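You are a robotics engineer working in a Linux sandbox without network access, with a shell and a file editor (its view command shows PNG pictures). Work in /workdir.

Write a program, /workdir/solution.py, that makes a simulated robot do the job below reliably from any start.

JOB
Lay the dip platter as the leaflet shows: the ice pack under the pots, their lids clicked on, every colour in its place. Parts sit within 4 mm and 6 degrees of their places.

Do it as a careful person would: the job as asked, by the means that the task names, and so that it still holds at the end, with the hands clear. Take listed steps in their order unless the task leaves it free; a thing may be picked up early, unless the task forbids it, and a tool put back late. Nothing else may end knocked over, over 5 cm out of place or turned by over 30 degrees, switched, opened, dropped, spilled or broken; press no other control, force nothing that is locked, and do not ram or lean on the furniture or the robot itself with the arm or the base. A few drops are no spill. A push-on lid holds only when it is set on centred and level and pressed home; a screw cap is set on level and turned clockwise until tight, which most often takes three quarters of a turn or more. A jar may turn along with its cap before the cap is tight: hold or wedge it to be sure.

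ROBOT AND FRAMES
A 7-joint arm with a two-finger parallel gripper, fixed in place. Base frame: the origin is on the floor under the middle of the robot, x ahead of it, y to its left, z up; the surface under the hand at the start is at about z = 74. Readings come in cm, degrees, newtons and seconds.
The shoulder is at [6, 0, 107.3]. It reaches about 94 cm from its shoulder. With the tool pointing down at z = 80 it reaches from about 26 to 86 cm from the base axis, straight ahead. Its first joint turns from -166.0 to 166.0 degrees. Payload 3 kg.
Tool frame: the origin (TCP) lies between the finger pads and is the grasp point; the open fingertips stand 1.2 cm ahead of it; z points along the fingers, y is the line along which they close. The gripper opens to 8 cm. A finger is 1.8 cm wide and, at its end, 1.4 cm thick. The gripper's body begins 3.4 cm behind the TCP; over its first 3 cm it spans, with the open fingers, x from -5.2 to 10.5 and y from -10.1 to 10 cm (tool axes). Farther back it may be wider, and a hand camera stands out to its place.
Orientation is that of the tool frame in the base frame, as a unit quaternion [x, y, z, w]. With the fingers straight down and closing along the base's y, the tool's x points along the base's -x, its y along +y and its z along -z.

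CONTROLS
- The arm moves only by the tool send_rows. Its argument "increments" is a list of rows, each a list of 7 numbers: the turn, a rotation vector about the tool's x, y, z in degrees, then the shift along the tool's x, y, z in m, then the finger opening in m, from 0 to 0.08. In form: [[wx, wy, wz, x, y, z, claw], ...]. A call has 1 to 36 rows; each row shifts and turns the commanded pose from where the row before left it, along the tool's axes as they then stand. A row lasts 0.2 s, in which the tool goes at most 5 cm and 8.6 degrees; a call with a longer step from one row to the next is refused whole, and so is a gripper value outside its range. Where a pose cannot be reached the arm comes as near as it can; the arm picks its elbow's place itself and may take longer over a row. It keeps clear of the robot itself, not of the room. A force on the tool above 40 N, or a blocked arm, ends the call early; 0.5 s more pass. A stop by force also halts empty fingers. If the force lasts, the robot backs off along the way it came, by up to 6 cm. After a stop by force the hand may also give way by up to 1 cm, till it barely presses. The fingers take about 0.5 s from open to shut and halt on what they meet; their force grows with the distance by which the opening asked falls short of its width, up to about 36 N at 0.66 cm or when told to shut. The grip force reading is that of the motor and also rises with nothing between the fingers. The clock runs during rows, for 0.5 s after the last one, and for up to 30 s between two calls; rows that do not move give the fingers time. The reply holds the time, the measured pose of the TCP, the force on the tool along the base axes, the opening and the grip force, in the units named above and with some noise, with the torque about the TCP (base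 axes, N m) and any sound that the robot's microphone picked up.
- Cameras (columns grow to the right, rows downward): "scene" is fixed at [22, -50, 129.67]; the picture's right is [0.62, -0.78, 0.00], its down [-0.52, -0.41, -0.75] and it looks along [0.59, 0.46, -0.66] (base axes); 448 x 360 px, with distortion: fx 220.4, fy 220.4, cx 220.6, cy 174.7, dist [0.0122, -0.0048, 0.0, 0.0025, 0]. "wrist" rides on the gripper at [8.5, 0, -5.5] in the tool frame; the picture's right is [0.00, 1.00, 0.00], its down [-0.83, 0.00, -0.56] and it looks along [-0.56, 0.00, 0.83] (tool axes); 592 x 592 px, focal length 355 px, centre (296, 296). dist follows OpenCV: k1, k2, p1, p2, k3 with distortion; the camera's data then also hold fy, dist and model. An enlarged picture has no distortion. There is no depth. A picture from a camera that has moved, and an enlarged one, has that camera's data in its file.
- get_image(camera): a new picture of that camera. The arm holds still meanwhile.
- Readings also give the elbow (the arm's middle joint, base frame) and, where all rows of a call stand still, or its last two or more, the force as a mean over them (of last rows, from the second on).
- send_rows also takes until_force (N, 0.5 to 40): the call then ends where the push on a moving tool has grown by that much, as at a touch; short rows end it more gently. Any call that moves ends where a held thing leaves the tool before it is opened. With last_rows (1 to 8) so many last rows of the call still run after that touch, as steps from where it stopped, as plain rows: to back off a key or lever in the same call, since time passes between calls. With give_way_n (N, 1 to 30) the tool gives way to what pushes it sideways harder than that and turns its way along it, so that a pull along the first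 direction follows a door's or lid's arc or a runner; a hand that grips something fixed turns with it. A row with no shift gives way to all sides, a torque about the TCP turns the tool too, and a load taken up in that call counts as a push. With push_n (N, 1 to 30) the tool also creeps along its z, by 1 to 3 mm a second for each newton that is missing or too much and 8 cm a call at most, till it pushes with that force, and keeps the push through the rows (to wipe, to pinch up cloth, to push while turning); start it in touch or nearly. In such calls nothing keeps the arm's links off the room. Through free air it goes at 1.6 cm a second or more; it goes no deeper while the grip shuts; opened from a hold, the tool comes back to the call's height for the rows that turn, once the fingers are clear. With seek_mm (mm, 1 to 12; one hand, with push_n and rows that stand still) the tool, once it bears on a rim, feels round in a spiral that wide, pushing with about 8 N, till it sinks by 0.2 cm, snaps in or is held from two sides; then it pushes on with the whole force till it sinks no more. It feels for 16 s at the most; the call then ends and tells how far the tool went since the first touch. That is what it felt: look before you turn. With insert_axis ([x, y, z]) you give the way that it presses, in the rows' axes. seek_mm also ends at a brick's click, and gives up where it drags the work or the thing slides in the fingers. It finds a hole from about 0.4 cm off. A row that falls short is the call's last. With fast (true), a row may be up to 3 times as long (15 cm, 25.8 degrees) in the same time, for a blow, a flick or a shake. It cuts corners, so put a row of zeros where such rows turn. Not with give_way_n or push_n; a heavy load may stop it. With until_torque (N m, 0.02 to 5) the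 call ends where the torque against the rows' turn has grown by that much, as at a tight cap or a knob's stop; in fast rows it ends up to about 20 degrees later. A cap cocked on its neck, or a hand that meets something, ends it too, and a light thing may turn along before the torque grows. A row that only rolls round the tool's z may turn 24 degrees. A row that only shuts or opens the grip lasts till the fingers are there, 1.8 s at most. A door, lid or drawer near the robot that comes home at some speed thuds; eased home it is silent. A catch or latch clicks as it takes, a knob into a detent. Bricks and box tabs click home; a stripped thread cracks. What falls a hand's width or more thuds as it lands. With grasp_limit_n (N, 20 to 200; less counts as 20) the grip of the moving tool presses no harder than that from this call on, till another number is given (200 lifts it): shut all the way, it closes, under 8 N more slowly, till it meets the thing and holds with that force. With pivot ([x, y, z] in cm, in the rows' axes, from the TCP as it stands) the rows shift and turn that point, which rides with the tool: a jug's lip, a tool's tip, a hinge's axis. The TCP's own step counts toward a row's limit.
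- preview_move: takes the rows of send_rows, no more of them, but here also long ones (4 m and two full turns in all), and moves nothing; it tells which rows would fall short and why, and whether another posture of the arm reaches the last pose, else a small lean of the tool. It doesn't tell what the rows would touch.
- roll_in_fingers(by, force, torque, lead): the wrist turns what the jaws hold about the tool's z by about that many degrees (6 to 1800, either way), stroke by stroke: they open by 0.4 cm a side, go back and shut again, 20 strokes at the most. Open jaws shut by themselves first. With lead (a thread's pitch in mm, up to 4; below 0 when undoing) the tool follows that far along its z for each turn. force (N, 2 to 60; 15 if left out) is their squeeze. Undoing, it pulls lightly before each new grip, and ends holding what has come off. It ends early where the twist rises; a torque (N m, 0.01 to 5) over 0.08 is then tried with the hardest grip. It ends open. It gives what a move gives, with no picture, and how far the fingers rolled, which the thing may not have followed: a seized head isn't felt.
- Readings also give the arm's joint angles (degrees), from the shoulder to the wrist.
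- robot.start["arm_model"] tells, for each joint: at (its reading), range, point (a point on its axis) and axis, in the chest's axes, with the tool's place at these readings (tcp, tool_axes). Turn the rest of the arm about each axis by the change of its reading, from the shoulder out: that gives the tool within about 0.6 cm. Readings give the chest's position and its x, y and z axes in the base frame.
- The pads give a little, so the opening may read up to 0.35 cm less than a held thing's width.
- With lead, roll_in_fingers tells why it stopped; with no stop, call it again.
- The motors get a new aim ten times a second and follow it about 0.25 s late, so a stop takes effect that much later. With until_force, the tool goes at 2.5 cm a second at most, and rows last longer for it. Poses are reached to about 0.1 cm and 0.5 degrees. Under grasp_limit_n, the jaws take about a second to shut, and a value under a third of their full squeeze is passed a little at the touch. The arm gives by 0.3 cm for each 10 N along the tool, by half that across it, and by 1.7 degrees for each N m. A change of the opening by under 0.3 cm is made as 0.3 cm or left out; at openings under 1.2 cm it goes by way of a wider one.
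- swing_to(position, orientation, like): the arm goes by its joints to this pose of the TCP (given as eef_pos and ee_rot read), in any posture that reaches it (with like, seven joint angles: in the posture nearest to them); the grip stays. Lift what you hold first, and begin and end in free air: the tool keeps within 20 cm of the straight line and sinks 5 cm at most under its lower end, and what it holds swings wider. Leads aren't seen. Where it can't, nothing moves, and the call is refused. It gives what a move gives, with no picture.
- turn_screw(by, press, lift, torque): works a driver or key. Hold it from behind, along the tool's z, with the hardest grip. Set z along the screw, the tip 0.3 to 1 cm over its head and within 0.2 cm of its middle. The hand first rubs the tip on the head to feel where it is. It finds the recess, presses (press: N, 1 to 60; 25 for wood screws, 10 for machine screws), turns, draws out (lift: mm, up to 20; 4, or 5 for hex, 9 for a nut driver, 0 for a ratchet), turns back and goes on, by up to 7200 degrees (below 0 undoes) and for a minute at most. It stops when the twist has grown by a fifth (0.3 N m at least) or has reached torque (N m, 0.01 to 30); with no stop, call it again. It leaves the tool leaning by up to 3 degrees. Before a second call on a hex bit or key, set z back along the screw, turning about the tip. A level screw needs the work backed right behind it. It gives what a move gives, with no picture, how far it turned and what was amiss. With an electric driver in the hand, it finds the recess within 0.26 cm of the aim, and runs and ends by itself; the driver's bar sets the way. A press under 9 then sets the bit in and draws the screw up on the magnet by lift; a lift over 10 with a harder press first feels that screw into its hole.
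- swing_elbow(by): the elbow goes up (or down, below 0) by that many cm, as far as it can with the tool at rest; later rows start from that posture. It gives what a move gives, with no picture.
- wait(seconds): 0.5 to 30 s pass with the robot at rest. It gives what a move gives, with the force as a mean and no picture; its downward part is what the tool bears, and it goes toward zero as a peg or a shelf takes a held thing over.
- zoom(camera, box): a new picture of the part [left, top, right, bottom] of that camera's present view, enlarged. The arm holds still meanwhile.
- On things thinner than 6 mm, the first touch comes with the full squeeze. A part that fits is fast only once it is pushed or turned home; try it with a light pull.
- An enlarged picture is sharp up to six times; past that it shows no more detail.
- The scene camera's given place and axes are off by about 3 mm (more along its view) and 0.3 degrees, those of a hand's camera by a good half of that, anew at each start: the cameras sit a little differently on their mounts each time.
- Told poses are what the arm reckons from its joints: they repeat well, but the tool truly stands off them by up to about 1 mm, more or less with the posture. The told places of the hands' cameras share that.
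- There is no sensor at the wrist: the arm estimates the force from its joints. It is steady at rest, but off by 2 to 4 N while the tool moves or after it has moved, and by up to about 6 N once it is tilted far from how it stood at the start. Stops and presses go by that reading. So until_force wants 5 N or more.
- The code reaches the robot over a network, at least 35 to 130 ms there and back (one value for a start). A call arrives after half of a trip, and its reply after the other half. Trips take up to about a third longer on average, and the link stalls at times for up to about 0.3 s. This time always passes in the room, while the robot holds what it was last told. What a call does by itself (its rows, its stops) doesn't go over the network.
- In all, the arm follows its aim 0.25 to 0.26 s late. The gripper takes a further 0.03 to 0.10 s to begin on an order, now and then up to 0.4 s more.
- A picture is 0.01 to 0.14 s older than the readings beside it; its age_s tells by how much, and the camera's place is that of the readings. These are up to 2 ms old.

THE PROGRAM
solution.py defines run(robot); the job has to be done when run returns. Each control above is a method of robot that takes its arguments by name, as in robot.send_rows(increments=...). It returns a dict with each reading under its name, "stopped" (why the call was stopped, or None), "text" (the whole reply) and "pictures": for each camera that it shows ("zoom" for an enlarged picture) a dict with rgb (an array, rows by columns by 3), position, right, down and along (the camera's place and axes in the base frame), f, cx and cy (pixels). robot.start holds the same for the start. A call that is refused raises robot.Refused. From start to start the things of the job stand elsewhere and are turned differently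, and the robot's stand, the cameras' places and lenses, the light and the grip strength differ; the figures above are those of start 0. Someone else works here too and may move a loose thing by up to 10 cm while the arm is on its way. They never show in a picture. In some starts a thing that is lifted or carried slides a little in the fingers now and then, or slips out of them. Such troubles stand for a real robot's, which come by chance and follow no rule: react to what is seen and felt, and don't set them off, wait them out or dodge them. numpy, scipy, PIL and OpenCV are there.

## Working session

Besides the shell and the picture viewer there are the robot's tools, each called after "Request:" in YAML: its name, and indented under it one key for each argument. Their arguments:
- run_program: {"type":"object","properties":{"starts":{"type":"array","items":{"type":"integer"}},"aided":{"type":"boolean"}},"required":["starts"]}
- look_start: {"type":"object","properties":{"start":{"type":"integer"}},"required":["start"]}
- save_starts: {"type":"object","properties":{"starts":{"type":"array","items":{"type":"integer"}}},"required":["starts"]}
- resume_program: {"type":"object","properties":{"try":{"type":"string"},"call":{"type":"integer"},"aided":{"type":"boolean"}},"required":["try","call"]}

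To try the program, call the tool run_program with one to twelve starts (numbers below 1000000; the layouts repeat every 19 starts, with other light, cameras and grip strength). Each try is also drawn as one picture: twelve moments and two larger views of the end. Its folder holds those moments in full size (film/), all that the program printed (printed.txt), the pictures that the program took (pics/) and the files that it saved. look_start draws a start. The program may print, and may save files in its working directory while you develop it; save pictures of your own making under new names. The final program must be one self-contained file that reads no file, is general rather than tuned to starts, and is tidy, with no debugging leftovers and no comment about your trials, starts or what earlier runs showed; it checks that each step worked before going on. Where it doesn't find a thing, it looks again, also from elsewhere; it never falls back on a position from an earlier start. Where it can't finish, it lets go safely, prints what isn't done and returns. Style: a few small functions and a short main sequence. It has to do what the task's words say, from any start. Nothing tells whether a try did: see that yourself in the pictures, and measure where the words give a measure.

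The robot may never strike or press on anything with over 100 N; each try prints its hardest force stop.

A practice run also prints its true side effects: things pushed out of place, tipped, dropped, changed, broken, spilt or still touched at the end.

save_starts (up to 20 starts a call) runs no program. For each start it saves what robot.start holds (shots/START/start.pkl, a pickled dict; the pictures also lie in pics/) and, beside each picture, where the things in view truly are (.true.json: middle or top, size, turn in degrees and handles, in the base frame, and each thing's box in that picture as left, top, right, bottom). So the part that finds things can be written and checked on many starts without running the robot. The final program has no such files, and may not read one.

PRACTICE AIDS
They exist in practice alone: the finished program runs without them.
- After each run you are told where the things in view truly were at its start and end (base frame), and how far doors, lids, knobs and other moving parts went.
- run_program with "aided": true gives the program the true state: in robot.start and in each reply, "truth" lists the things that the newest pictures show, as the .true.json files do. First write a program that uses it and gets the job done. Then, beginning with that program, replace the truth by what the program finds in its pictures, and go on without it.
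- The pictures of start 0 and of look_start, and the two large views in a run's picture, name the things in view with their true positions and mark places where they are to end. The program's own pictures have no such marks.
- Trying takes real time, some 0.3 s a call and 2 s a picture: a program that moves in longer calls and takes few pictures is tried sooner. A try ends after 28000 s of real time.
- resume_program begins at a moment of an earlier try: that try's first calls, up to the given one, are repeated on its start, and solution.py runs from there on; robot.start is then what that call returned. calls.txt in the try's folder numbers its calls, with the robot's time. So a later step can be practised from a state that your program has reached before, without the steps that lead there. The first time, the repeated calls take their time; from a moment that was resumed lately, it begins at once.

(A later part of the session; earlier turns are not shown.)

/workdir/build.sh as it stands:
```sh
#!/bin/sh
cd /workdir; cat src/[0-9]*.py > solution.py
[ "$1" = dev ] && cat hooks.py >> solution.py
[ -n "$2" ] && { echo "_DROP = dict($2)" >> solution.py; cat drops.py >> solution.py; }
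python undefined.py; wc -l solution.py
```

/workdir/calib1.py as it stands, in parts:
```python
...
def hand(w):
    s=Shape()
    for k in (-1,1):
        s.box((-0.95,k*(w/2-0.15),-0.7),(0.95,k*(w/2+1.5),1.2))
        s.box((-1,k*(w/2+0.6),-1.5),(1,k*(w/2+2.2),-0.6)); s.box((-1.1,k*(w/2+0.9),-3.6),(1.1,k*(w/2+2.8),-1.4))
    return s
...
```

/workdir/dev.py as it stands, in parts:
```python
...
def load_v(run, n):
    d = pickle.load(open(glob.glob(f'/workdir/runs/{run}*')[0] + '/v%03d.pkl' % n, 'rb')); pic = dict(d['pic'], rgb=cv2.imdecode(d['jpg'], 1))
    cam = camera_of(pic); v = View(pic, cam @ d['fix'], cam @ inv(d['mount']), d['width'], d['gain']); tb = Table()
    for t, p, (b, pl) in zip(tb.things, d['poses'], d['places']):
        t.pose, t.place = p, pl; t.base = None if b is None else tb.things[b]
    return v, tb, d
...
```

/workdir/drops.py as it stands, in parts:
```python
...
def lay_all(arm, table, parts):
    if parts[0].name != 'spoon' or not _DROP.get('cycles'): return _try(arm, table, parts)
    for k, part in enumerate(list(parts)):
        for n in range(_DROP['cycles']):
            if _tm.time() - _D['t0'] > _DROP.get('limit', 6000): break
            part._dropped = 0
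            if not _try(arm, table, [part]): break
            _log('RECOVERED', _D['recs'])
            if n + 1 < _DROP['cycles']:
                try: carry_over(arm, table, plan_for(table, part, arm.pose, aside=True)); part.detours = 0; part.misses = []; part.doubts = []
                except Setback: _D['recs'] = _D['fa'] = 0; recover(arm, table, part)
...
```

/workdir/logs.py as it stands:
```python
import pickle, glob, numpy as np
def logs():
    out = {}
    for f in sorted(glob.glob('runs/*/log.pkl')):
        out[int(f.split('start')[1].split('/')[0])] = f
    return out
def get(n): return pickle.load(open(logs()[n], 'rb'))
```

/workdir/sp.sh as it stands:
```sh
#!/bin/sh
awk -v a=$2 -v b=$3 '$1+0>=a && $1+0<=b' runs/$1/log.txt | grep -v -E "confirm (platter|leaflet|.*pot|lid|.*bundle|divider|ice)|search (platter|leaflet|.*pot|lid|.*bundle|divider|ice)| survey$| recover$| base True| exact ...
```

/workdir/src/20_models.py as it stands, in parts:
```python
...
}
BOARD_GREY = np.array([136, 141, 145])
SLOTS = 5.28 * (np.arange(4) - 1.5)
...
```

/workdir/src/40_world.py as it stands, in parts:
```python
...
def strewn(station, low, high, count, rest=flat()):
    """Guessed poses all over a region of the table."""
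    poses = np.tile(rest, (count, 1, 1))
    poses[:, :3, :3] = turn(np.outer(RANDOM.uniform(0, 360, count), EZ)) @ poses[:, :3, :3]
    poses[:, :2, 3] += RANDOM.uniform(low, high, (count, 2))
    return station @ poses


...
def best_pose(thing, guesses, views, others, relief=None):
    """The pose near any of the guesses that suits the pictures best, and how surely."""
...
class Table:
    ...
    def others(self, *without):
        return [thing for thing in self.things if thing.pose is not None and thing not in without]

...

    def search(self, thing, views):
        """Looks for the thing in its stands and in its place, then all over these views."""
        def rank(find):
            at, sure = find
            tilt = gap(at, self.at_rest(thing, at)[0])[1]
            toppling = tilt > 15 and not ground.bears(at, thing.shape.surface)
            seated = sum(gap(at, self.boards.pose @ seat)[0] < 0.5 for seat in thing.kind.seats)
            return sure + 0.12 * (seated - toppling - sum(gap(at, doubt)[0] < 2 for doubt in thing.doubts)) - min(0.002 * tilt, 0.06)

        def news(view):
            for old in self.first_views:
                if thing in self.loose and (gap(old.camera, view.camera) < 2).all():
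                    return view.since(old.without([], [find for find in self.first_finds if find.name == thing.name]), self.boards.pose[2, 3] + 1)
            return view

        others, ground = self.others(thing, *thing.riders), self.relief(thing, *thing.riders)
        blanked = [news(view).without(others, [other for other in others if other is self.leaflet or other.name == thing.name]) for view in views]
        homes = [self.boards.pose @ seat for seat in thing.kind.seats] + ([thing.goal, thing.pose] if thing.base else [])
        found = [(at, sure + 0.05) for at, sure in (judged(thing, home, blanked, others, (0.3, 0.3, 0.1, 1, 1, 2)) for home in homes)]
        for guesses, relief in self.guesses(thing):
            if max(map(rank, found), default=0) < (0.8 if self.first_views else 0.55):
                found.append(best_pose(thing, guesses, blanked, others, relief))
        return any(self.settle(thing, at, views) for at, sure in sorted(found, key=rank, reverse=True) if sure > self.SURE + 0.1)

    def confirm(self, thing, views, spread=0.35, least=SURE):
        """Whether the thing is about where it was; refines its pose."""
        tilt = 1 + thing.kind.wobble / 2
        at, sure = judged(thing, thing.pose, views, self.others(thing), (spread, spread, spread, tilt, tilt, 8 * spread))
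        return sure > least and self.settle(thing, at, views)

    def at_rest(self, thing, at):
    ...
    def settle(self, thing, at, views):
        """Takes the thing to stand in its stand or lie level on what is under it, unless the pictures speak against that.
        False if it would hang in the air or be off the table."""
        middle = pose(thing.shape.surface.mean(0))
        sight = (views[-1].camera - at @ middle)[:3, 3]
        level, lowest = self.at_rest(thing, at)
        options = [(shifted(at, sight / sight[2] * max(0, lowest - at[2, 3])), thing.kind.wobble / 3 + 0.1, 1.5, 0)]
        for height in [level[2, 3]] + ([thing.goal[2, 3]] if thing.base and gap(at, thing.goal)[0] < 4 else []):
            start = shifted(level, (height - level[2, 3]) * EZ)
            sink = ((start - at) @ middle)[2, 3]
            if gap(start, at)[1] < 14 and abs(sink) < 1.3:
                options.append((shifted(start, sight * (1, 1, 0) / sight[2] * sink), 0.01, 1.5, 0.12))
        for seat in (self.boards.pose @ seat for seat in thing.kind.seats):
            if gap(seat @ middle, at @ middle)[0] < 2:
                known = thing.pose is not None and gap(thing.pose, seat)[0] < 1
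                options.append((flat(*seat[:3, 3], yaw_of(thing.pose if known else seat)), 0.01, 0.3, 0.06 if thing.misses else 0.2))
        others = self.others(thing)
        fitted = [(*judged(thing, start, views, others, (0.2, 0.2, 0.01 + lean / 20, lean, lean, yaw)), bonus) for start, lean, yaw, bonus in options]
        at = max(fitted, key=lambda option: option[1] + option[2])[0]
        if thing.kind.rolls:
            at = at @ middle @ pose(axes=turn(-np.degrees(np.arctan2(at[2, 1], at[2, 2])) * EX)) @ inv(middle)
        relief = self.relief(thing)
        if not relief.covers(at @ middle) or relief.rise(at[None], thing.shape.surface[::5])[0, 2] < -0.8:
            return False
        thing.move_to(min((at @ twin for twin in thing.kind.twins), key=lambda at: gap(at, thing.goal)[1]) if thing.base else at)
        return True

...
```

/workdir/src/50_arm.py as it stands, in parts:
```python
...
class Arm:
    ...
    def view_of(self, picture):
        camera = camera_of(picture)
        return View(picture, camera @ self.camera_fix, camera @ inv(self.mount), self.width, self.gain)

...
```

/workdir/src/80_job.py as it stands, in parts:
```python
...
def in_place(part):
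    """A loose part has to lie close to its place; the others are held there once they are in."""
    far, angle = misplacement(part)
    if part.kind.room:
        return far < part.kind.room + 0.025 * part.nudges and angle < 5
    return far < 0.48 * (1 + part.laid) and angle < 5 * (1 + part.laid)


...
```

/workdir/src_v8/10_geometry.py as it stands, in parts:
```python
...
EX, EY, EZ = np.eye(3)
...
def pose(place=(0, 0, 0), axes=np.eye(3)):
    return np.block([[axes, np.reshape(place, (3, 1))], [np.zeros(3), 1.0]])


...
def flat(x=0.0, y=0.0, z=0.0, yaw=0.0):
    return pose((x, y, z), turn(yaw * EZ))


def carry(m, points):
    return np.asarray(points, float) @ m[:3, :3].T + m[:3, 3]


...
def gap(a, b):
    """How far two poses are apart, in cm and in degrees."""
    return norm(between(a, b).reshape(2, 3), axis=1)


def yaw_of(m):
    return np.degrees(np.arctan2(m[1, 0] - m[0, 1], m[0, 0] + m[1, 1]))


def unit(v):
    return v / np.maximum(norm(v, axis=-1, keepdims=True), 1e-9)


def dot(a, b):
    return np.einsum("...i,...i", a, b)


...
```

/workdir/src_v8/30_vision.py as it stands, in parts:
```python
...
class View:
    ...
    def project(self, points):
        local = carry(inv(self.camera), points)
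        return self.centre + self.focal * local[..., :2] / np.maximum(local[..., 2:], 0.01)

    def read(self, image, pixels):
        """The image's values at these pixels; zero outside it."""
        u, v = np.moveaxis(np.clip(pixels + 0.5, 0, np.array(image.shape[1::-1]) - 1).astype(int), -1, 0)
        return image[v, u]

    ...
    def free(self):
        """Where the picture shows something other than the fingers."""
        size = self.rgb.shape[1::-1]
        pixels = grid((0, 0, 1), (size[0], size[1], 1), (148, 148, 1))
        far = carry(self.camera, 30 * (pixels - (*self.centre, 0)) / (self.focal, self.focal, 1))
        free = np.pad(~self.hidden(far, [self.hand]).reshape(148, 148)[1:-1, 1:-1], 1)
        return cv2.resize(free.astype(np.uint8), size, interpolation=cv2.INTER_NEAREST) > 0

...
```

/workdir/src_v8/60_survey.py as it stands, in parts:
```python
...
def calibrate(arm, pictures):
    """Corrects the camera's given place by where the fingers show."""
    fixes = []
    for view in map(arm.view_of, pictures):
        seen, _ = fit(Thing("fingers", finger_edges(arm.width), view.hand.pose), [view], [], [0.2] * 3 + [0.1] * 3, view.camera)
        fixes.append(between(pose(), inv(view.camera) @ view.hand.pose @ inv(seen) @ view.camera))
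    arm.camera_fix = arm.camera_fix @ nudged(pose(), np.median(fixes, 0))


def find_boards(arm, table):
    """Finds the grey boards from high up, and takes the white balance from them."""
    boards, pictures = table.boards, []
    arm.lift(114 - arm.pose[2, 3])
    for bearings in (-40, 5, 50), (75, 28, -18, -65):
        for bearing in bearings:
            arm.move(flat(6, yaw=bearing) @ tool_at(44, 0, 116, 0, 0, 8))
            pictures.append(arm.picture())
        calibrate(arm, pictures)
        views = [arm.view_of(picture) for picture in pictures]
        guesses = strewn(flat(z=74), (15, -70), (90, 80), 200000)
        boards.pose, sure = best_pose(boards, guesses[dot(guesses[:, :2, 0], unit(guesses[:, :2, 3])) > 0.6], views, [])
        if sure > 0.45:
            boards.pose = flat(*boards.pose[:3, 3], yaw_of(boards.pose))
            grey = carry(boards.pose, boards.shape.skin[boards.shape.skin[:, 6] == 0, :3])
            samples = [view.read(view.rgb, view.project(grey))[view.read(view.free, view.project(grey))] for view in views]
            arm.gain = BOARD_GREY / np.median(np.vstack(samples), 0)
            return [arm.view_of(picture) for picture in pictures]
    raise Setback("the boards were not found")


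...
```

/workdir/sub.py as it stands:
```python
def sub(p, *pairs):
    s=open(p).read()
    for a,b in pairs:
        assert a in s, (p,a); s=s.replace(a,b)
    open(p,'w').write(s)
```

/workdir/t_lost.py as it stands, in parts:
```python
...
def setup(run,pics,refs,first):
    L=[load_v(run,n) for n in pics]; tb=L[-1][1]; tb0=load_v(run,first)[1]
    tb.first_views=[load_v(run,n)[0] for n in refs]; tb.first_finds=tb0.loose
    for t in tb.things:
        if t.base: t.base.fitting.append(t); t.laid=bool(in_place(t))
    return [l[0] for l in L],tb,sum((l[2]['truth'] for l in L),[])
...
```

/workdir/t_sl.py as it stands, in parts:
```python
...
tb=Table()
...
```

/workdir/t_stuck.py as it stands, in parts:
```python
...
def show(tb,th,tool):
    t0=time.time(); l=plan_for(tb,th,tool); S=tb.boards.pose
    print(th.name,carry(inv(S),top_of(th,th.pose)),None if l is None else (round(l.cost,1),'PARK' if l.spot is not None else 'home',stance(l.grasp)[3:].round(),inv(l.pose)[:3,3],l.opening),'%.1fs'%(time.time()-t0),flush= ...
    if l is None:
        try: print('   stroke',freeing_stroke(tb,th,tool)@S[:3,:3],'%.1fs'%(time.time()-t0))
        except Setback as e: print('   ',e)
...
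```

View /workdir/view/m.png

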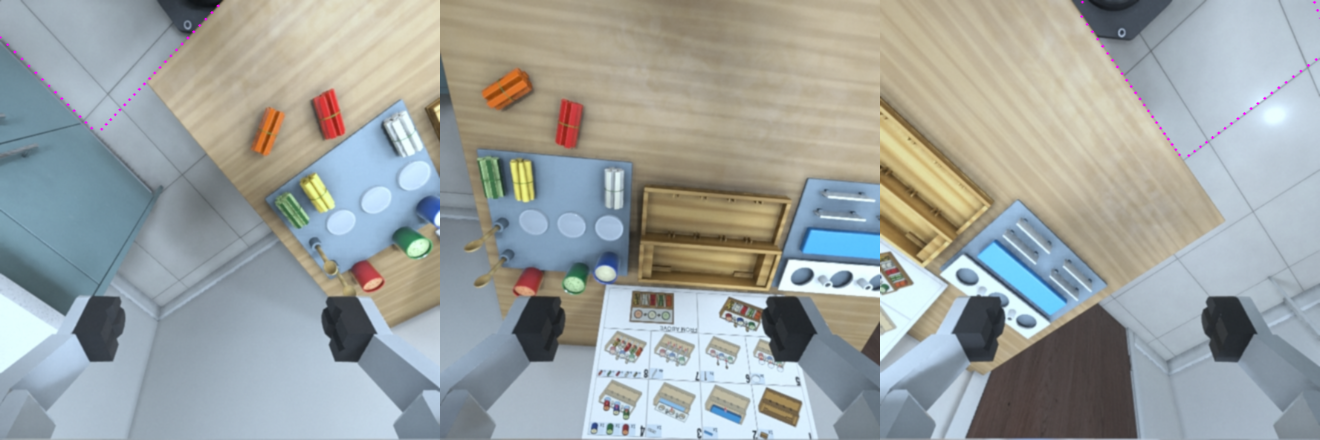

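```bash
cd /workdir && cat > t_wb.py <<'EOF'
from dev import *
hsv=lambda c: cv2.cvtColor(np.float32(c)[None,None],cv2.COLOR_RGB2HSV)[0,0]
rows=[]; seen=set()
for r in sorted(glob.glob('runs/0[1-3]*')):
    run=os.path.basename(r); st=int(run.split('start')[1])
    if st in seen or not os.path.exists(r+'/v010.pkl'): continue
    try: L=[load_v(run,n) for n in (1,2,3)]; tb=load_v(run,10)[1]
    except Exception: continue
    seen.add(st); B=tb.boards.pose if st!=111 else flat(68.1,15.5,74)
    def med(pts): return np.median(np.vstack([v.read(v.rgb,v.project(pts))[v.read(v.free,v.project(pts))] for v,_,_ in L]),0)
    sk=tb.boards.shape.skin; board=med(carry(B,sk[sk[:,6]==0,:3])); wood=med(carry(B,sk[24:34,:3]))
    fing=np.median(np.vstack([v.rgb[~v.free & (np.arange(592)>470)[:,None] & (np.arange(592)<580)[:,None] & (abs(np.arange(592)-296)<285)] for v,_,_ in L]),0)
    rows.append((st,board,wood,fing))
pickle.dump(rows,open('/tmp/wb.pkl','wb'))
B,W,F=(np.array([r[k] for r in rows]) for k in (1,2,3))
ch=lambda c: np.log(c[:,2]/c[:,0])
print(len(rows),'log B/R: board',np.percentile(ch(B),(0,10,50,90,100)),'wood',np.percentile(ch(W),(0,10,50,90,100)),'finger',np.percentile(ch(F),(0,10,50,90,100)))
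print('board-finger',np.percentile(ch(B)-ch(F),(0,10,50,90,100)),'wood-finger',np.percentile(ch(W)-ch(F),(0,10,50,90,100)))
for name,X in ('board',B),('wood',W),('board/f',B/F*F.mean(1)[:,None]),('wood/f',W/F*F.mean(1)[:,None]):
    H=np.array([hsv(c) for c in X]); print(name,'hue',np.percentile(H[:,0],(0,10,50,90,100)),'sat',np.percentile(H[:,1],(0,10,50,90,100)),'val',np.percentile(H[:,2],(0,50,100)))
print('finger value',np.percentile(F.mean(1),(0,10,50,90,100)))
EOF
python t_wb.py
```

```text
47 log B/R: board [-0.1  -0.05  0.03  0.14  0.34] wood [-0.66 -0.59 -0.48 -0.39 -0.21] finger [-0.23 -0.19 -0.08  0.03  0.19]
board-finger [0.03 0.06 0.14 0.16 0.18] wood-finger [-0.47 -0.44 -0.4  -0.37 -0.34]
board hue [ 14.09  43.72 202.47 244.7  356.98] sat [0.02 0.02 0.07 0.13 0.29] val [129.25 155.18 190.96]
wood hue [26.12 28.36 31.46 33.35 41.55] sat [0.19 0.32 0.38 0.44 0.48] val [160.07 207.41 254.35]
board/f hue [143.02 195.91 208.57 219.21 244.81] sat [0.04 0.07 0.13 0.15 0.16] val [131.15 160.24 201.7 ]
wood/f hue [31.02 32.07 32.87 34.74 35.58] sat [0.28 0.31 0.33 0.35 0.38] val [157.18 199.69 231.01]
finger value [114.11 130.22 148.47 164.09 171.71]
```

```bash
cd /workdir && cat > /tmp/e5.py <<'EOF'
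exec(open('sub.py').read())
sub('src/20_models.py',("BOARD_GREY = np.array([136, 141, 145])","BOARD_GREY, FINGER_GREY = np.array([(136, 141, 145), (158, 150, 142)])"))
sub('src/60_survey.py',
 ('''    """Corrects the camera's given place by where the fingers show."""
    fixes = []
    for view in map(arm.view_of, pictures):
''','''    """Corrects the camera's given place by where the fingers show, and its colour cast roughly by their grey."""
    fixes, views = [], [arm.view_of(picture) for picture in pictures]
    arm.gain *= FINGER_GREY / np.median(np.vstack([view.rgb[-120:][~view.free[-120:]] for view in views]), 0)
    for view in views:
'''),
 ("guesses[dot(guesses[:, :2, 0], unit(guesses[:, :2, 3])) > 0.6]","guesses[dot(guesses[:, :2, 0], guesses[:, :2, 3]) > 42]"),
 ("            arm.gain = BOARD_GREY /","            arm.gain *= BOARD_GREY /"))
EOF
python /tmp/e5.py; cat > t_bd.py <<'EOF'
from dev import *
_j=judged; J=[]
def judged(*a):
    r=_j(*a); J.append(r); return r
seen=set(); out=[]; k=0
for r in sorted(glob.glob('runs/0[1-3]*'),reverse=True):
    run=os.path.basename(r); st=int(run.split('start')[1])
    if st in seen or not os.path.exists(r+'/v010.pkl'): continue
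    seen.add(st); k+=1
    if k%2!=int(sys.argv[1]): continue
    try: D=[load_v(run,n)[2] for n in (1,2,3)]; tb=load_v(run,10)[1]
    except Exception: continue
    true=tb.boards.pose if st!=111 else flat(68.1,15.5,74)
    arm=Arm.__new__(Arm); arm.mount,arm.camera_fix,arm.gain,arm.width=D[0]['mount'],pose(),1.0,8.0
    pics=[dict(d['pic'],rgb=cv2.imdecode(d['jpg'],1)) for d in D]; calibrate(arm,pics); views=[arm.view_of(p) for p in pics]
    guesses=strewn(flat(z=74),(15,-70),(90,80),200000); J.clear()
    at,sure=best_pose(tb.boards,guesses[dot(guesses[:, :2, 0], guesses[:, :2, 3]) > 42],views,[])
    out.append('%d:%.2f/%.2f%s'%(st,sure,max([s for a,s in J if gap(a,true)[0]>2]+[0]),' BAD' if gap(at,true)[0]>1 else ''))
    if k<3: print(true[:2,0]@true[:2,3])
    out[-1]+='' if true[:2,0]@true[:2,3]>55 else ' NEAR%.0f'%(true[:2,0]@true[:2,3])
print(' '.join(out))
EOF
(python t_bd.py 0 > /tmp/a.txt 2>&1 &  python t_bd.py 1 > /tmp/b.txt 2>&1; wait); cat /tmp/a.txt /tmp/b.txt
```

```text
68.09748911105173
113:0.63/0.00 111:0.76/0.00 109:0.74/0.00 107:0.71/0.00 105:0.78/0.00 103:0.77/0.00 68:0.73/0.00 64:0.75/0.00 61:0.73/0.00 59:0.73/0.00 84:0.79/0.00 58:0.74/0.00 56:0.74/0.00 54:0.72/0.00 51:0.65/0.00 47:0.68/0.00 52:0.67/0.00 38:0.69/0.00 65:0.80/0.00 42:0.71/0.00 44:0.74/0.00 39:0.73/0.00 40:0.75/0.00
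67.97175557398585
114:0.66/0.00 112:0.71/0.00 110:0.70/0.00 108:0.70/0.00 106:0.75/0.00 104:0.75/0.00 69:0.72/0.00 66:0.74/0.00 62:0.72/0.00 60:0.75/0.00 86:0.79/0.00 63:0.73/0.00 57:0.65/0.00 55:0.75/0.00 53:0.72/0.00 50:0.72/0.00 45:0.69/0.00 BAD 49:0.73/0.00 67:0.79/0.00 43:0.73/0.00 48:0.79/0.00 41:0.64/0.00 46:0.76/0.00 0:0.67/0.00
```

```bash
cd /workdir && for s in 112 113 114; do echo == $s; grep -E "SLIDE|POKE|STICKS|DROP|RECOVERED|FAILED|inhand q" runs/037_start$s/log.txt | sed -E 's/ c[0-9]+ t[0-9]+//; s/ +/ /g; s/(\.[0-9][0-9])[0-9]+/\1/g; s/yaw [-0-9.]+ //' | grep -v "inhand q 0.[78].* n 1 " | cut -c1-135; done
```

```text
== 112
 45 DROP spoon [-1.41 4.42 11.22]
 56 SLIDE 1.90 0.64
 57 inhand q 0.38 n 613 0.51 SLID [-0.06 0.22 2.07 -1.1 -0.22 0.15] w 0.64 ERR [-0.01 -0.04 -0.08] tilt 1/1
 57 POKE True depth 4.2 at [-0. -0.13 0.11]
 58 RECOVERED 1
 62 inhand q 0.58 n 613 0.51 SLID [-0.16 -0. 0.27 0.15 -0.76 0.16] w 0.74 ERR [ 0.04 0. -0.06] tilt 0/0
 63 STICKS True 5
 63 POKE True depth 2.2 at [ 0.01 -0.06 -0.04]
 66 SLIDE 1.01 0.7
 67 inhand q 0.46 n 613 0.52 SLID [-0.14 0.01 1.14 0.05 -0.5 0.16] w 0.7 ERR [-0.09 0.04 -0.03] tilt 0/0
 67 POKE True depth 4.2 at [ 0. -0.05 0.15]
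 68 RECOVERED 0
 73 STICKS True 5
 73 POKE True depth 2.2 at [0.04 0.02 0.02]
 76 SLIDE 1.95 0.7
 77 inhand q 0.42 n 613 0.57 SLID [-0.03 0.07 1.56 -0.28 -0.45 0.22] w 0.7 ERR [-0.02 0.11 -0.05] tilt 0/1
 77 POKE True depth 4.2 at [ 0.03 -0.07 0.16]
 78 RECOVERED 0
 80 SLIDE 2.30 0.64
 81 inhand q 0.37 n 613 0.48 SLID [ 0.07 0.26 2.37 -1.22 0.49 0.1 ] w 0.64 ERR [-0.01 -0.25 0.01] tilt 1/2
 81 POKE True depth 4.2 at [-0.04 -0.09 0.06]
 82 RECOVERED 0
 86 inhand q 0.70 n 613 0.42 w 0.77 ERR [-0.08 -0.03 0.03] tilt 1/1
 87 STICKS True 5
 87 POKE True depth 2.2 at [0.04 0.05 0.01]
 90 DROP spoon [ 7.84 -42. 5.58]
150 FAILED the spoon is lost
== 113
 56 SLIDE 2.29 0.65
 57 inhand q 0.42 n 613 0.55 SLID [ 0.02 0.27 2.41 -1.3 0.04 0.06] w 0.61 ERR [-0.02 0.24 0. ] tilt 1/2
 57 POKE True depth 4.2 at [-0. -0.15 0.15]
 58 RECOVERED 0
 62 inhand q 0.71 n 613 0.42 w 0.8 ERR [ 0.07 0.04 -0.09] tilt 0/1
 63 STICKS True 5
 63 POKE True depth 2.2 at [ 0.04 -0.02 0.04]
 66 SLIDE 0.92 0.68
 67 inhand q 0.44 n 613 0.56 SLID [ 0.01 -0.01 0.99 0.13 -0.15 0.11] w 0.68 ERR [-0. 0.21 0.07] tilt 0/1
 67 POKE True depth 4.2 at [-0.06 0. 0.08]
 68 RECOVERED 0
 72 inhand q 0.69 n 613 0.45 w 0.76 ERR [ 0.11 0.06 -0.12] tilt 1/0
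 73 STICKS True 5
 73 POKE True depth 2.2 at [-0. 0.07 -0.02]
 76 SLIDE 2.03 0.65
 77 inhand q 0.42 n 613 0.49 SLID [-0.04 0.23 1.87 -1.21 -0.29 0.07] w 0.65 ERR [0.01 0.02 0.24] tilt 1/2
 77 POKE True depth 4.2 at [ 0.05 0.14 -0.08]
 78 RECOVERED 0
 80 SLIDE 2.08 0.65
 81 inhand q 0.40 n 613 0.5 SLID [ 0.1 0.26 2.15 -1.31 0.27 0.05] w 0.61 ERR [-0.01 0.14 -0.03] tilt 1/2
 81 POKE True depth 4.2 at [-0.02 -0.13 0.14]
 82 RECOVERED 0
 86 inhand q 0.53 n 613 0.5 SLID [-0.03 -0. 0.31 0.12 -0.19 0.01] w 0.72 ERR [-0.02 0.03 -0.01] tilt 0/0
 87 STICKS True 5
 87 POKE True depth 2.2 at [ 0.01 -0.02 0.03]
 90 SLIDE 1.02 0.68
 91 inhand q 0.48 n 613 0.51 SLID [-0.29 -0.01 1.11 0.17 -1.17 0.11] w 0.68 ERR [ 0.06 0.17 -0.07] tilt 1/1
 91 POKE True depth 4.2 at [ 0.08 -0.01 0.18]
 92 RECOVERED 0
 96 inhand q 0.63 n 613 0.45 SLID [-0.18 0.02 0.21 0.05 -0.65 0.04] w 0.72 ERR [-0.05 0.07 -0.06] tilt 0/0
 97 STICKS True 5
 97 POKE True depth 2.2 at [ 0.02 0.01 -0.02]
100 SLIDE 2.22 0.65
101 inhand q 0.41 n 613 0.49 SLID [-0.6 0.27 2.15 -1.37 -3.65 0.02] w 0.61 ERR [0.01 0.08 0.1 ] tilt 4/3
101 POKE True depth 4.2 at [0.05 0.13 0.04]
102 RECOVERED 0
== 114
 45 SLIDE 1.19 0.71
 46 inhand q 0.53 n 613 0.5 SLID [-0.1 0. 1.13 -0.03 -0.32 -0.05] w 0.71 ERR [-0.05 -0.14 -0.16] tilt 0/0
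 46 POKE True depth 4.2 at [-0.01 -0.05 0.05]
 47 RECOVERED 0
 52 STICKS True 5
 52 POKE True depth 2.2 at [-0.02 -0.01 -0.09]
 55 SLIDE 1.27 0.71
 56 inhand q 0.49 n 613 0.52 SLID [-0.03 0.01 1.23 -0.04 -0.29 -0.06] w 0.71 ERR [ 0.01 -0.13 -0.15] tilt 0/1
 56 POKE True depth 4.2 at [-0.04 0.02 0.05]
 57 RECOVERED 0
 61 inhand q 0.68 n 613 0.53 w 0.78 ERR [-0. -0.03 -0.06] tilt 1/1
 62 STICKS True 5
 62 POKE True depth 2.2 at [ 0.04 0.01 -0.09]
 65 DROP spoon [-8.03 4.39 11.19]
 77 inhand q 0.58 n 613 0.33 SLID [-0.19 0.02 0.13 -0.09 3.06 0.32] w 0.78 ERR [ 0.07 -0.18 0.25] tilt 87/92
 87 STICKS True 5
 87 POKE True depth 2.2 at [-0.14 0.03 -0.02]
 91 SLIDE 2.31 0.62
 92 inhand q 0.44 n 613 0.53 SLID [-0. 0.13 2.4 -0.58 -0.1 0.03] w 0.62 ERR [-0.03 -0.12 -0.17] tilt 1/1
 92 POKE True depth 4.2 at [ 0.05 -0.04 0.08]
 96 SLIDE 1.95 0.59
 97 inhand q 0.42 n 613 0.53 SLID [-0.44 0.29 1.84 -1.45 -2.81 0.05] w 0.59 ERR [0.02 0.04 0.63] tilt 3/6
 98 STICKS True 5
 98 POKE True depth 4.2 at [ 0.01 -0.04 -0.74]
102 SLIDE 0.84 0.71
103 inhand q 0.51 n 613 0.55 SLID [ 0.22 -0.01 0.32 0.08 1.04 -0.1 ] w 0.71 ERR [-0.09 -0.07 0.49] tilt 1/1
104 STICKS True 5
104 POKE True depth 4.2 at [-0.12 -0.02 -0.58]
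108 SLIDE 1.05 0.62
109 inhand q 0.55 n 613 0.53 SLID [-0.75 -0.26 0.88 1.3 -4.07 0.13] w 0.62 ERR [-0.09 -0.3 0.09] tilt 4/2
109 POKE True depth 4.2 at [ 0.17 -0.11 -0.17]
110 RECOVERED 1
112 SLIDE 1.99 0.65
113 inhand q 0.51 n 613 0.55 SLID [-0.24 0.15 1.79 -0.68 -0.21 0.12] w 0.65 ERR [-0.13 -0.02 -0.01] tilt 1/1
113 POKE True depth 4.2 at [-0.11 -0.06 -0.03]
114 RECOVERED 0
119 STICKS True 5
119 POKE True depth 2.2 at [ 0.02 0.05 -0.01]
122 SLIDE 1.03 0.71
123 inhand q 0.49 n 613 0.49 SLID [-0.1 -0.01 0.95 0.27 -0.67 0.1 ] w 0.71 ERR [-0.12 0. -0.01] tilt 1/0
123 POKE True depth 4.2 at [ 0.03 0.03 -0.03]
124 RECOVERED 0
129 STICKS True 5
129 POKE True depth 2.2 at [ 0.01 0.06 -0.01]
132 DROP spoon [ 0.47 -41.42 6.63]
143 SLIDE 1.86 0.65
144 inhand q 0.41 n 613 0.53 SLID [ 0.17 -0.17 1.07 0.96 -0.45 -0.1 ] w 0.65 ERR [-0.17 -0.58 0.54] tilt 1/3
145 STICKS True 5
145 POKE True depth 4.2 at [ 0.08 0.12 -2.1 ]
146 RECOVERED 1
```

```bash
cd /workdir && ls -d runs/*start45; python - <<'EOF'
from dev import *
v,tb,d=load_v(glob.glob('runs/0[1-3]*start45')[-1][5:],10); print(tb.boards.pose[:3,3],yaw_of(tb.boards.pose),[t['centre'] for t in d['truth'] if 'platter' in t['name']])
EOF
./sp.sh 037_start114 92 111 | grep -v -E "inhand|plan|SLIDE" | cut -c1-130; grep -E "radish|thud" runs/037_start112/log.txt | sed -E 's/ c[0-9]+ t[0-9]+//; s/\[(0\.[0-9]+, ){3,}/[../; s/ +/ /g' | awk '$1>190' | grep -v search | cut -c1-140 | head -32;  grep -E "!! pick_up" runs/037_start112/log.txt | cut -c1-90
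```

```text
runs/023_start45
runs/024_start45
runs/025_start45
[68.15 15.57 74.01] -0.039577703969594716 [[68.1, 15.5, 76.4]]
 92 POKE True depth 4.2 at [ 0.05 -0.04 0.08]
 92 go_in 0 dz -0.08
 93 confirm spoon True [0.55, 0.52, 0.52] [4.99 5.09 2.63] ERR [ 0.03 0.61 -0.06] yaw 1.6 tilt 0/0 off 0.65 0.0
 93 CHECK spoon off 0.63 0.0
 95 confirm spoon True [0.61, 0.64, 0.48] [4.9 5.07 3.31] ERR [0.02 0.07 0.59] yaw 2.5 tilt 5/0 off 0.64 5.3
 98 STICKS True 5
 98 POKE True depth 4.2 at [ 0.01 -0.04 -0.74]
 98 go_in 0 dz 0.74
 99 confirm spoon True [0.56, 0.54, 0.56] [5.11 5.06 2.65] ERR [-0.05 0.77 -0.05] yaw 0.3 tilt 0/0 off 0.53 0.0
 99 CHECK spoon off 0.72 0.0
101 confirm spoon True [0.55, 0.57, 0.53] [5.03 4.35 2.64] ERR [-0.13 0.06 -0.06] yaw -1.7 tilt 0/0 off 0.04 0.0
104 STICKS True 5
104 POKE True depth 4.2 at [-0.12 -0.02 -0.58]
104 go_in 0 dz 0.59
105 confirm spoon True [0.6, 0.6, 0.51] [4.86 3.47 2.64] ERR [-0.09 -1.12 -0.06] yaw -0.5 tilt 0/2 off 0.90 0.0
105 CHECK spoon off 1.10 0.0
107 confirm spoon True [0.55, 0.54, 0.48] [4.9 3.91 2.63] ERR [-0.06 -0.68 -0.06] yaw -0.8 tilt 0/2 off 0.66 0.0
109 POKE True depth 4.2 at [ 0.17 -0.11 -0.17]
109 go_in 0 dz 0.18
110 confirm spoon True [0.58, 0.6, 0.55] [4.96 4.23 2.65] ERR [-0.1 -0.56 -0.04] yaw 1.3 tilt 0/4 off 0.35 0.0
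110 CHECK spoon off 0.33 0.0
110 RECOVERED 1
111 confirm spoon True [..0.62] [ 8.02 -41.94 0.8 ] ERR [-0.1 0.07 -0.09] yaw 0.0 tilt 0/0 
192 plan radish bundle pick [-0. 0. 0.] put [-0. 0. -0.] open 3.9
193 confirm radish bundle True [0.68, 0.69, 0.7] [ -9.46 -19.51 0.8 ] ERR [-0.03 -0. 0.01] yaw -0.1 tilt 0/0 
193 plan radish bundle pick [-0. 0. 0.] put [-0. 0. -0.] open 3.9
202 confirm radish bundle True [0.67, 0.67, 0.6] [ -8.27 -15.61 0. ] ERR [ 0.25 0.2 -0.6 ] yaw -0.2 tilt 0/26 
202 plan radish bundle pick [-0. -0. -0.] put [-0. -0. -0.] open 2.8
206 plan radish bundle pick [-0. -0. -0.] put [-0. 0. -0.] open 2.8
210 plan radish bundle pick [-0. -0. -0.] put [-0. 0. -0.] open 2.8
214 plan radish bundle pick [-0. -0. -0.] put [-0. 0. -0.] open 2.8
216 confirm radish bundle True [0.68, 0.69, 0.47] [ -8.5 -15.79 0.53] ERR [ 0.03 0.02 -0.07] yaw 0.1 tilt 0/26 
216 plan radish bundle pick [ 0. -0. 0.] put [-0. 0. -0.] open 3.3
224 confirm radish bundle True [0.69, 0.71, 0.61] [ -8.31 -15.44 0. ] ERR [ 0.21 0.24 -0.49] yaw 0.2 tilt 0/30 
224 plan radish bundle pick [180. 0. -0.] put [-0. 0. -0.] open 2.8
226 confirm radish bundle True [0.62, 0.65, 0.52] [ -8.43 -15.78 0.54] ERR [ 0.06 -0.1 0.05] yaw -0.2 tilt 1/30 
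226 plan radish bundle pick [180. -0. -1.] put [-0. 0. -0.] open 3.3
234 confirm radish bundle True [0.65, 0.71, 0.6] [ -8.32 -15.8 0. ] ERR [ 0.2 -0.21 -0.48] yaw -0.7 tilt 0/32 
234 plan radish bundle pick [-1. -0. -0.] put [-0. 0. -0.] open 3.3
236 confirm radish bundle True [0.65, 0.73, 0.53] [ -8.5 -15.65 0.41] ERR [ 0.01 -0.06 -0.08] yaw -0.5 tilt 0/32 
236 plan radish bundle pick [-0. -0. -0.] put [-0. 0. -0.] open 3.3
244 confirm radish bundle True [0.74, 0.71, 0.58] [ -8.42 -15.52 0.38] ERR [ 0.1 -0.04 -0.01] yaw 0.4 tilt 0/38 
244 plan radish bundle pick [179. -0. -0.] put [-0. 0. -0.] open 3.3
246 confirm radish bundle True [0.66, 0.68, 0.49] [ -8.43 -15.56 0.44] ERR [ 0.06 -0.08 0.05] yaw 0.5 tilt 1/38 
246 plan radish bundle pick [180. -0. -1.] put [-0. 0. -0.] open 3.3
254 confirm radish bundle True [0.73, 0.73, 0.58] [ -8.38 -15.4 0.23] ERR [ 0.11 -0.03 -0.04] yaw 0.2 tilt 2/44 
254 plan radish bundle PARK pick [89. -0. -2.] put [90. -0. -0.] open 8.0
256 confirm radish bundle True [0.66, 0.67, 0.71] [ -8.47 -15.32 0. ] ERR [ 0.06 0.05 -0.27] yaw 0.3 tilt 0/44 
256 plan radish bundle PARK pick [89. -0. -0.] put [90. -0. -0.] open 8.0
259 confirm radish bundle False [0.33] [-20. 0. 0.01] ERR [0.03 2.56 0.03] yaw 0.0 tilt 0/36 
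259 confirm radish bundle False [0.34] [-20. 0. 0.01] ERR [0.03 2.56 0.03] yaw 0.0 tilt 0/36 
267 confirm radish bundle True [0.71, 0.71, 0.7] [-20.03 -2.55 0.01] ERR [0.01 0.02 0.01] yaw 0.2 tilt 0/36 
267 plan radish bundle pick [ 0. 0. -0.] put [-1. 0. -0.] open 5.3
269 confirm radish bundle True [0.66, 0.66, 0.66] [-20.1 -2.56 0.01] ERR [-0.06 0.01 0.01] yaw 0.3 tilt 0/36 
269 plan radish bundle pick [ 0. 0. -0.] put [-1. 0. -0.] open 5.3
216 c1190 t2087   !! pick_up the fingers did not close on it
216 c1190 t2087   !! pick_up the fingers did not close on it
226 c1238 t2180   !! pick_up the fingers did not close on it
226 c1238 t2180   !! pick_up the fingers did not close on it
236 c1288 t2274   !! pick_up the fingers did not close on it
236 c1288 t2274   !! pick_up the fingers did not close on it
246 c1337 t2367   !! pick_up the fingers did not close on it
246 c1337 t2367   !! pick_up the fingers did not close on it
```

```bash
cd /workdir && cat > /tmp/e6.py <<'EOF'
exec(open('sub.py').read())
sub('src/40_world.py',
 ('''    def search(self, thing, views):
''','''    def seats(self, thing):
        """The poses in which a stand holds the thing, and by how much it is turned there, as a peg may be once it has been handled."""
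        free = thing.kind.peg and bool(thing.misses)
        for seat in [self.boards.pose @ seat for seat in thing.kind.seats] + ([thing.goal] if free else []):
            known = thing.pose is not None and gap(thing.pose, seat)[0] < 1
            for turned in range(0, 360, 30) if free else [0]:
                yield flat(*seat[:3, 3], yaw_of(thing.pose if known else seat) + turned), turned

    def search(self, thing, views):
'''),
 ("        homes = [self.boards.pose @ seat for seat in thing.kind.seats] + (","        homes = [seat for seat, _ in self.seats(thing)] + ("),
 ('''        for seat in (self.boards.pose @ seat for seat in thing.kind.seats):
            if gap(seat @ middle, at @ middle)[0] < 2:
                known = thing.pose is not None and gap(thing.pose, seat)[0] < 1
                options.append((flat(*seat[:3, 3], yaw_of(thing.pose if known else seat)), 0.01, 0.3, 0.06 if thing.misses else 0.2))
''','''        lean, bonus = (0.01, 0.2) if not thing.misses else (1.0, 0.17) if thing.kind.peg else (0.01, 0.06)
        for seat, turned in self.seats(thing):
            if gap(seat @ middle, at @ middle)[0] < 2:
                options.append((seat, lean, 6, bonus - 0.04) if turned else (seat, lean, 0.3, bonus))
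'''))
sub('drops.py',("part.misses = []; ","part.misses = part.misses[:1]; "))
EOF
python /tmp/e6.py; cat > t_seat.py <<'EOF'
import sys; sys.argv=['x','y']
exec(open('t_lost.py').read())
def show(th,T,tb):
    t=min((t for t in T if 'spoon' in t['name']),key=lambda t:norm(carry(th.pose,5.6*EZ)-t['centre']))
    return 'err %s dyaw %.0f tilt %.1f/%d'%(carry(th.pose,5.6*EZ)-t['centre'],(yaw_of(th.pose)-t['yaw']-90+180)%360-180,np.degrees(np.arccos(min(1,th.pose[2,2]))),t['tilt'])
for run,n in ('037_start112',96),('037_start114',138),('036_start110',69):
    vs,tb,T=setup(run,range(n-5,n+1),range(4,10),11); th=min(tb.things[11:13],key=lambda t:abs(t.pose[2,3]-tb.boards.pose[2,3]-5)+5*in_place(t)); th.misses=[flat()]; th.laid=False
    t0=time.time(); r=tb.search(th,vs); print(run,n,r,max(J),show(th,T,tb),'%.0fs'%(time.time()-t0)); J.clear()
    L=[load_v(run,m) for m in (n+1,n+2)]; r=tb.confirm(th,[l[0] for l in L],0.5,0.5); print('   near',r,J[0],max(J),show(th,T,tb)); J.clear()
for run,ns in ('037_start114',(47,57,64,90,93,99,105,110,114)),('037_start113',(58,65,68,75,78,82,102)),('035_start103',(47,51)):
    for n in ns:
        vs,tb,T=setup(run,[n],range(4,10),11); th=min(tb.things[11:13],key=lambda t:norm((t.pose-vs[0].hand.pose)[:2,3])); th.misses=[flat()]
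        r=tb.confirm(th,vs,0.25); print(run[-3:],n,r,J[0],max(J),show(th,T,tb)); J.clear()
EOF
python t_seat.py; python - <<'EOF'
from dev import *
for r in ('025_start45','024_start45'): print(r,[load_v(r,n)[0].hand.pose[:3,3].round() for n in (1,2,3)], load_v(r,10)[1].boards.pose[:3,3])
EOF
```

```text
037_start112 96 True 0.59 err [ 0.1  -0.08  0.08] dyaw 90 tilt 0.6/0 25s
   near False 0.32 0.32 err [ 0.1  -0.08  0.08] dyaw 90 tilt 0.6/0
037_start114 138 True 0.76 err [-0.07 -0.04 -0.14] dyaw -2 tilt 0.2/0 7s
   near True 0.81 0.81 err [-0.04  0.1  -0.09] dyaw -2 tilt 0.1/0
036_start110 69 True 0.75 err [-0.   -0.06  0.02] dyaw 0 tilt 0.3/0 7s
   near True 0.67 0.7 err [0.03 0.04 0.02] dyaw 0 tilt 0.2/0
114 47 True 0.64 0.65 err [-0.03 -0.07 -0.04] dyaw -0 tilt 0.4/0
114 57 True 0.67 0.68 err [-0.03  0.03 -0.05] dyaw -0 tilt 0.2/0
114 64 True 0.66 0.66 err [-0.02 -0.03 -0.14] dyaw 0 tilt 0.3/0
114 90 True 0.43 0.68 err [-0.07  0.05 -0.09] dyaw 2 tilt 0.4/0
114 93 True 0.56 0.68 err [ 0.    0.02 -0.06] dyaw -1 tilt 0.3/0
114 99 True 0.55 0.66 err [-0.07  0.06 -0.04] dyaw -1 tilt 0.5/0
114 105 True 0.58 0.68 err [-0.11 -0.14 -0.06] dyaw 0 tilt 0.3/2
114 110 True 0.6 0.64 err [-0.13  0.12 -0.03] dyaw 2 tilt 1.0/4
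114 114 True 0.65 0.65 err [-0.13 -0.07 -0.05] dyaw -0 tilt 0.3/0
113 58 True 0.67 0.67 err [-0.04  0.1   0.08] dyaw -0 tilt 1.0/2
113 65 True 0.57 0.58 err [0.06 0.06 0.01] dyaw 0 tilt 0.4/0
113 68 True 0.62 0.62 err [0.05 0.1  0.13] dyaw 0 tilt 0.3/0
113 75 True 0.55 0.56 err [0.01 0.01 0.01] dyaw -0 tilt 0.6/1
113 78 True 0.63 0.64 err [-0.02  0.11  0.12] dyaw 0 tilt 0.4/0
113 82 True 0.63 0.64 err [0.04 0.1  0.11] dyaw 1 tilt 0.0/0
113 102 True 0.66 0.67 err [0.02 0.1  0.14] dyaw -1 tilt 0.3/0
103 47 True 0.67 0.67 err [-0.03  0.04 -0.04] dyaw -0 tilt 0.8/1
103 51 True 0.83 0.83 err [-0.   -0.16 -0.03] dyaw -0 tilt 0.3/0
025_start45 [array([ 44.,  40., 102.]), array([62., 45., 98.]), array([64., 16., 97.])] [68.15 15.57 74.01]
024_start45 [array([ 44.,  39., 103.]), array([62., 45., 98.]), array([64., 16., 97.])] [68.16 15.56 74.  ]
```

```bash
cd /workdir && cat > /tmp/e7.py <<'EOF'
exec(open('sub.py').read())
sub('src/40_world.py',
 ('''        at, sure = judged(thing, thing.pose, views, self.others(thing), (spread, spread, spread, tilt, tilt, 8 * spread))
        return sure > least and self.settle(thing, at, views)
''','''        for start in [thing.pose, *(seat for seat, turned in self.seats(thing) if turned and gap(seat, thing.pose)[0] < 1)]:
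            at, sure = judged(thing, start, views, self.others(thing), (spread, spread, spread, tilt, tilt, 8 * spread))
            if sure > least:
                return self.settle(thing, at, views)
        return False
'''))
EOF
python /tmp/e7.py; python t_seat.py 2>&1 | head -2; rm -rf src_v9; cp -r src src_v9; ./build.sh dev "spoon=1,cycles=2,limit=2600"
```

```text
037_start112 96 True 0.59 err [ 0.1  -0.08  0.08] dyaw 90 tilt 0.6/0 27s
   near True 0.32 0.62 err [-0.02  0.05  0.04] dyaw 0 tilt 0.1/0
undefined set()
unused {'__init__', '__getattr__'}
1828 solution.py
```

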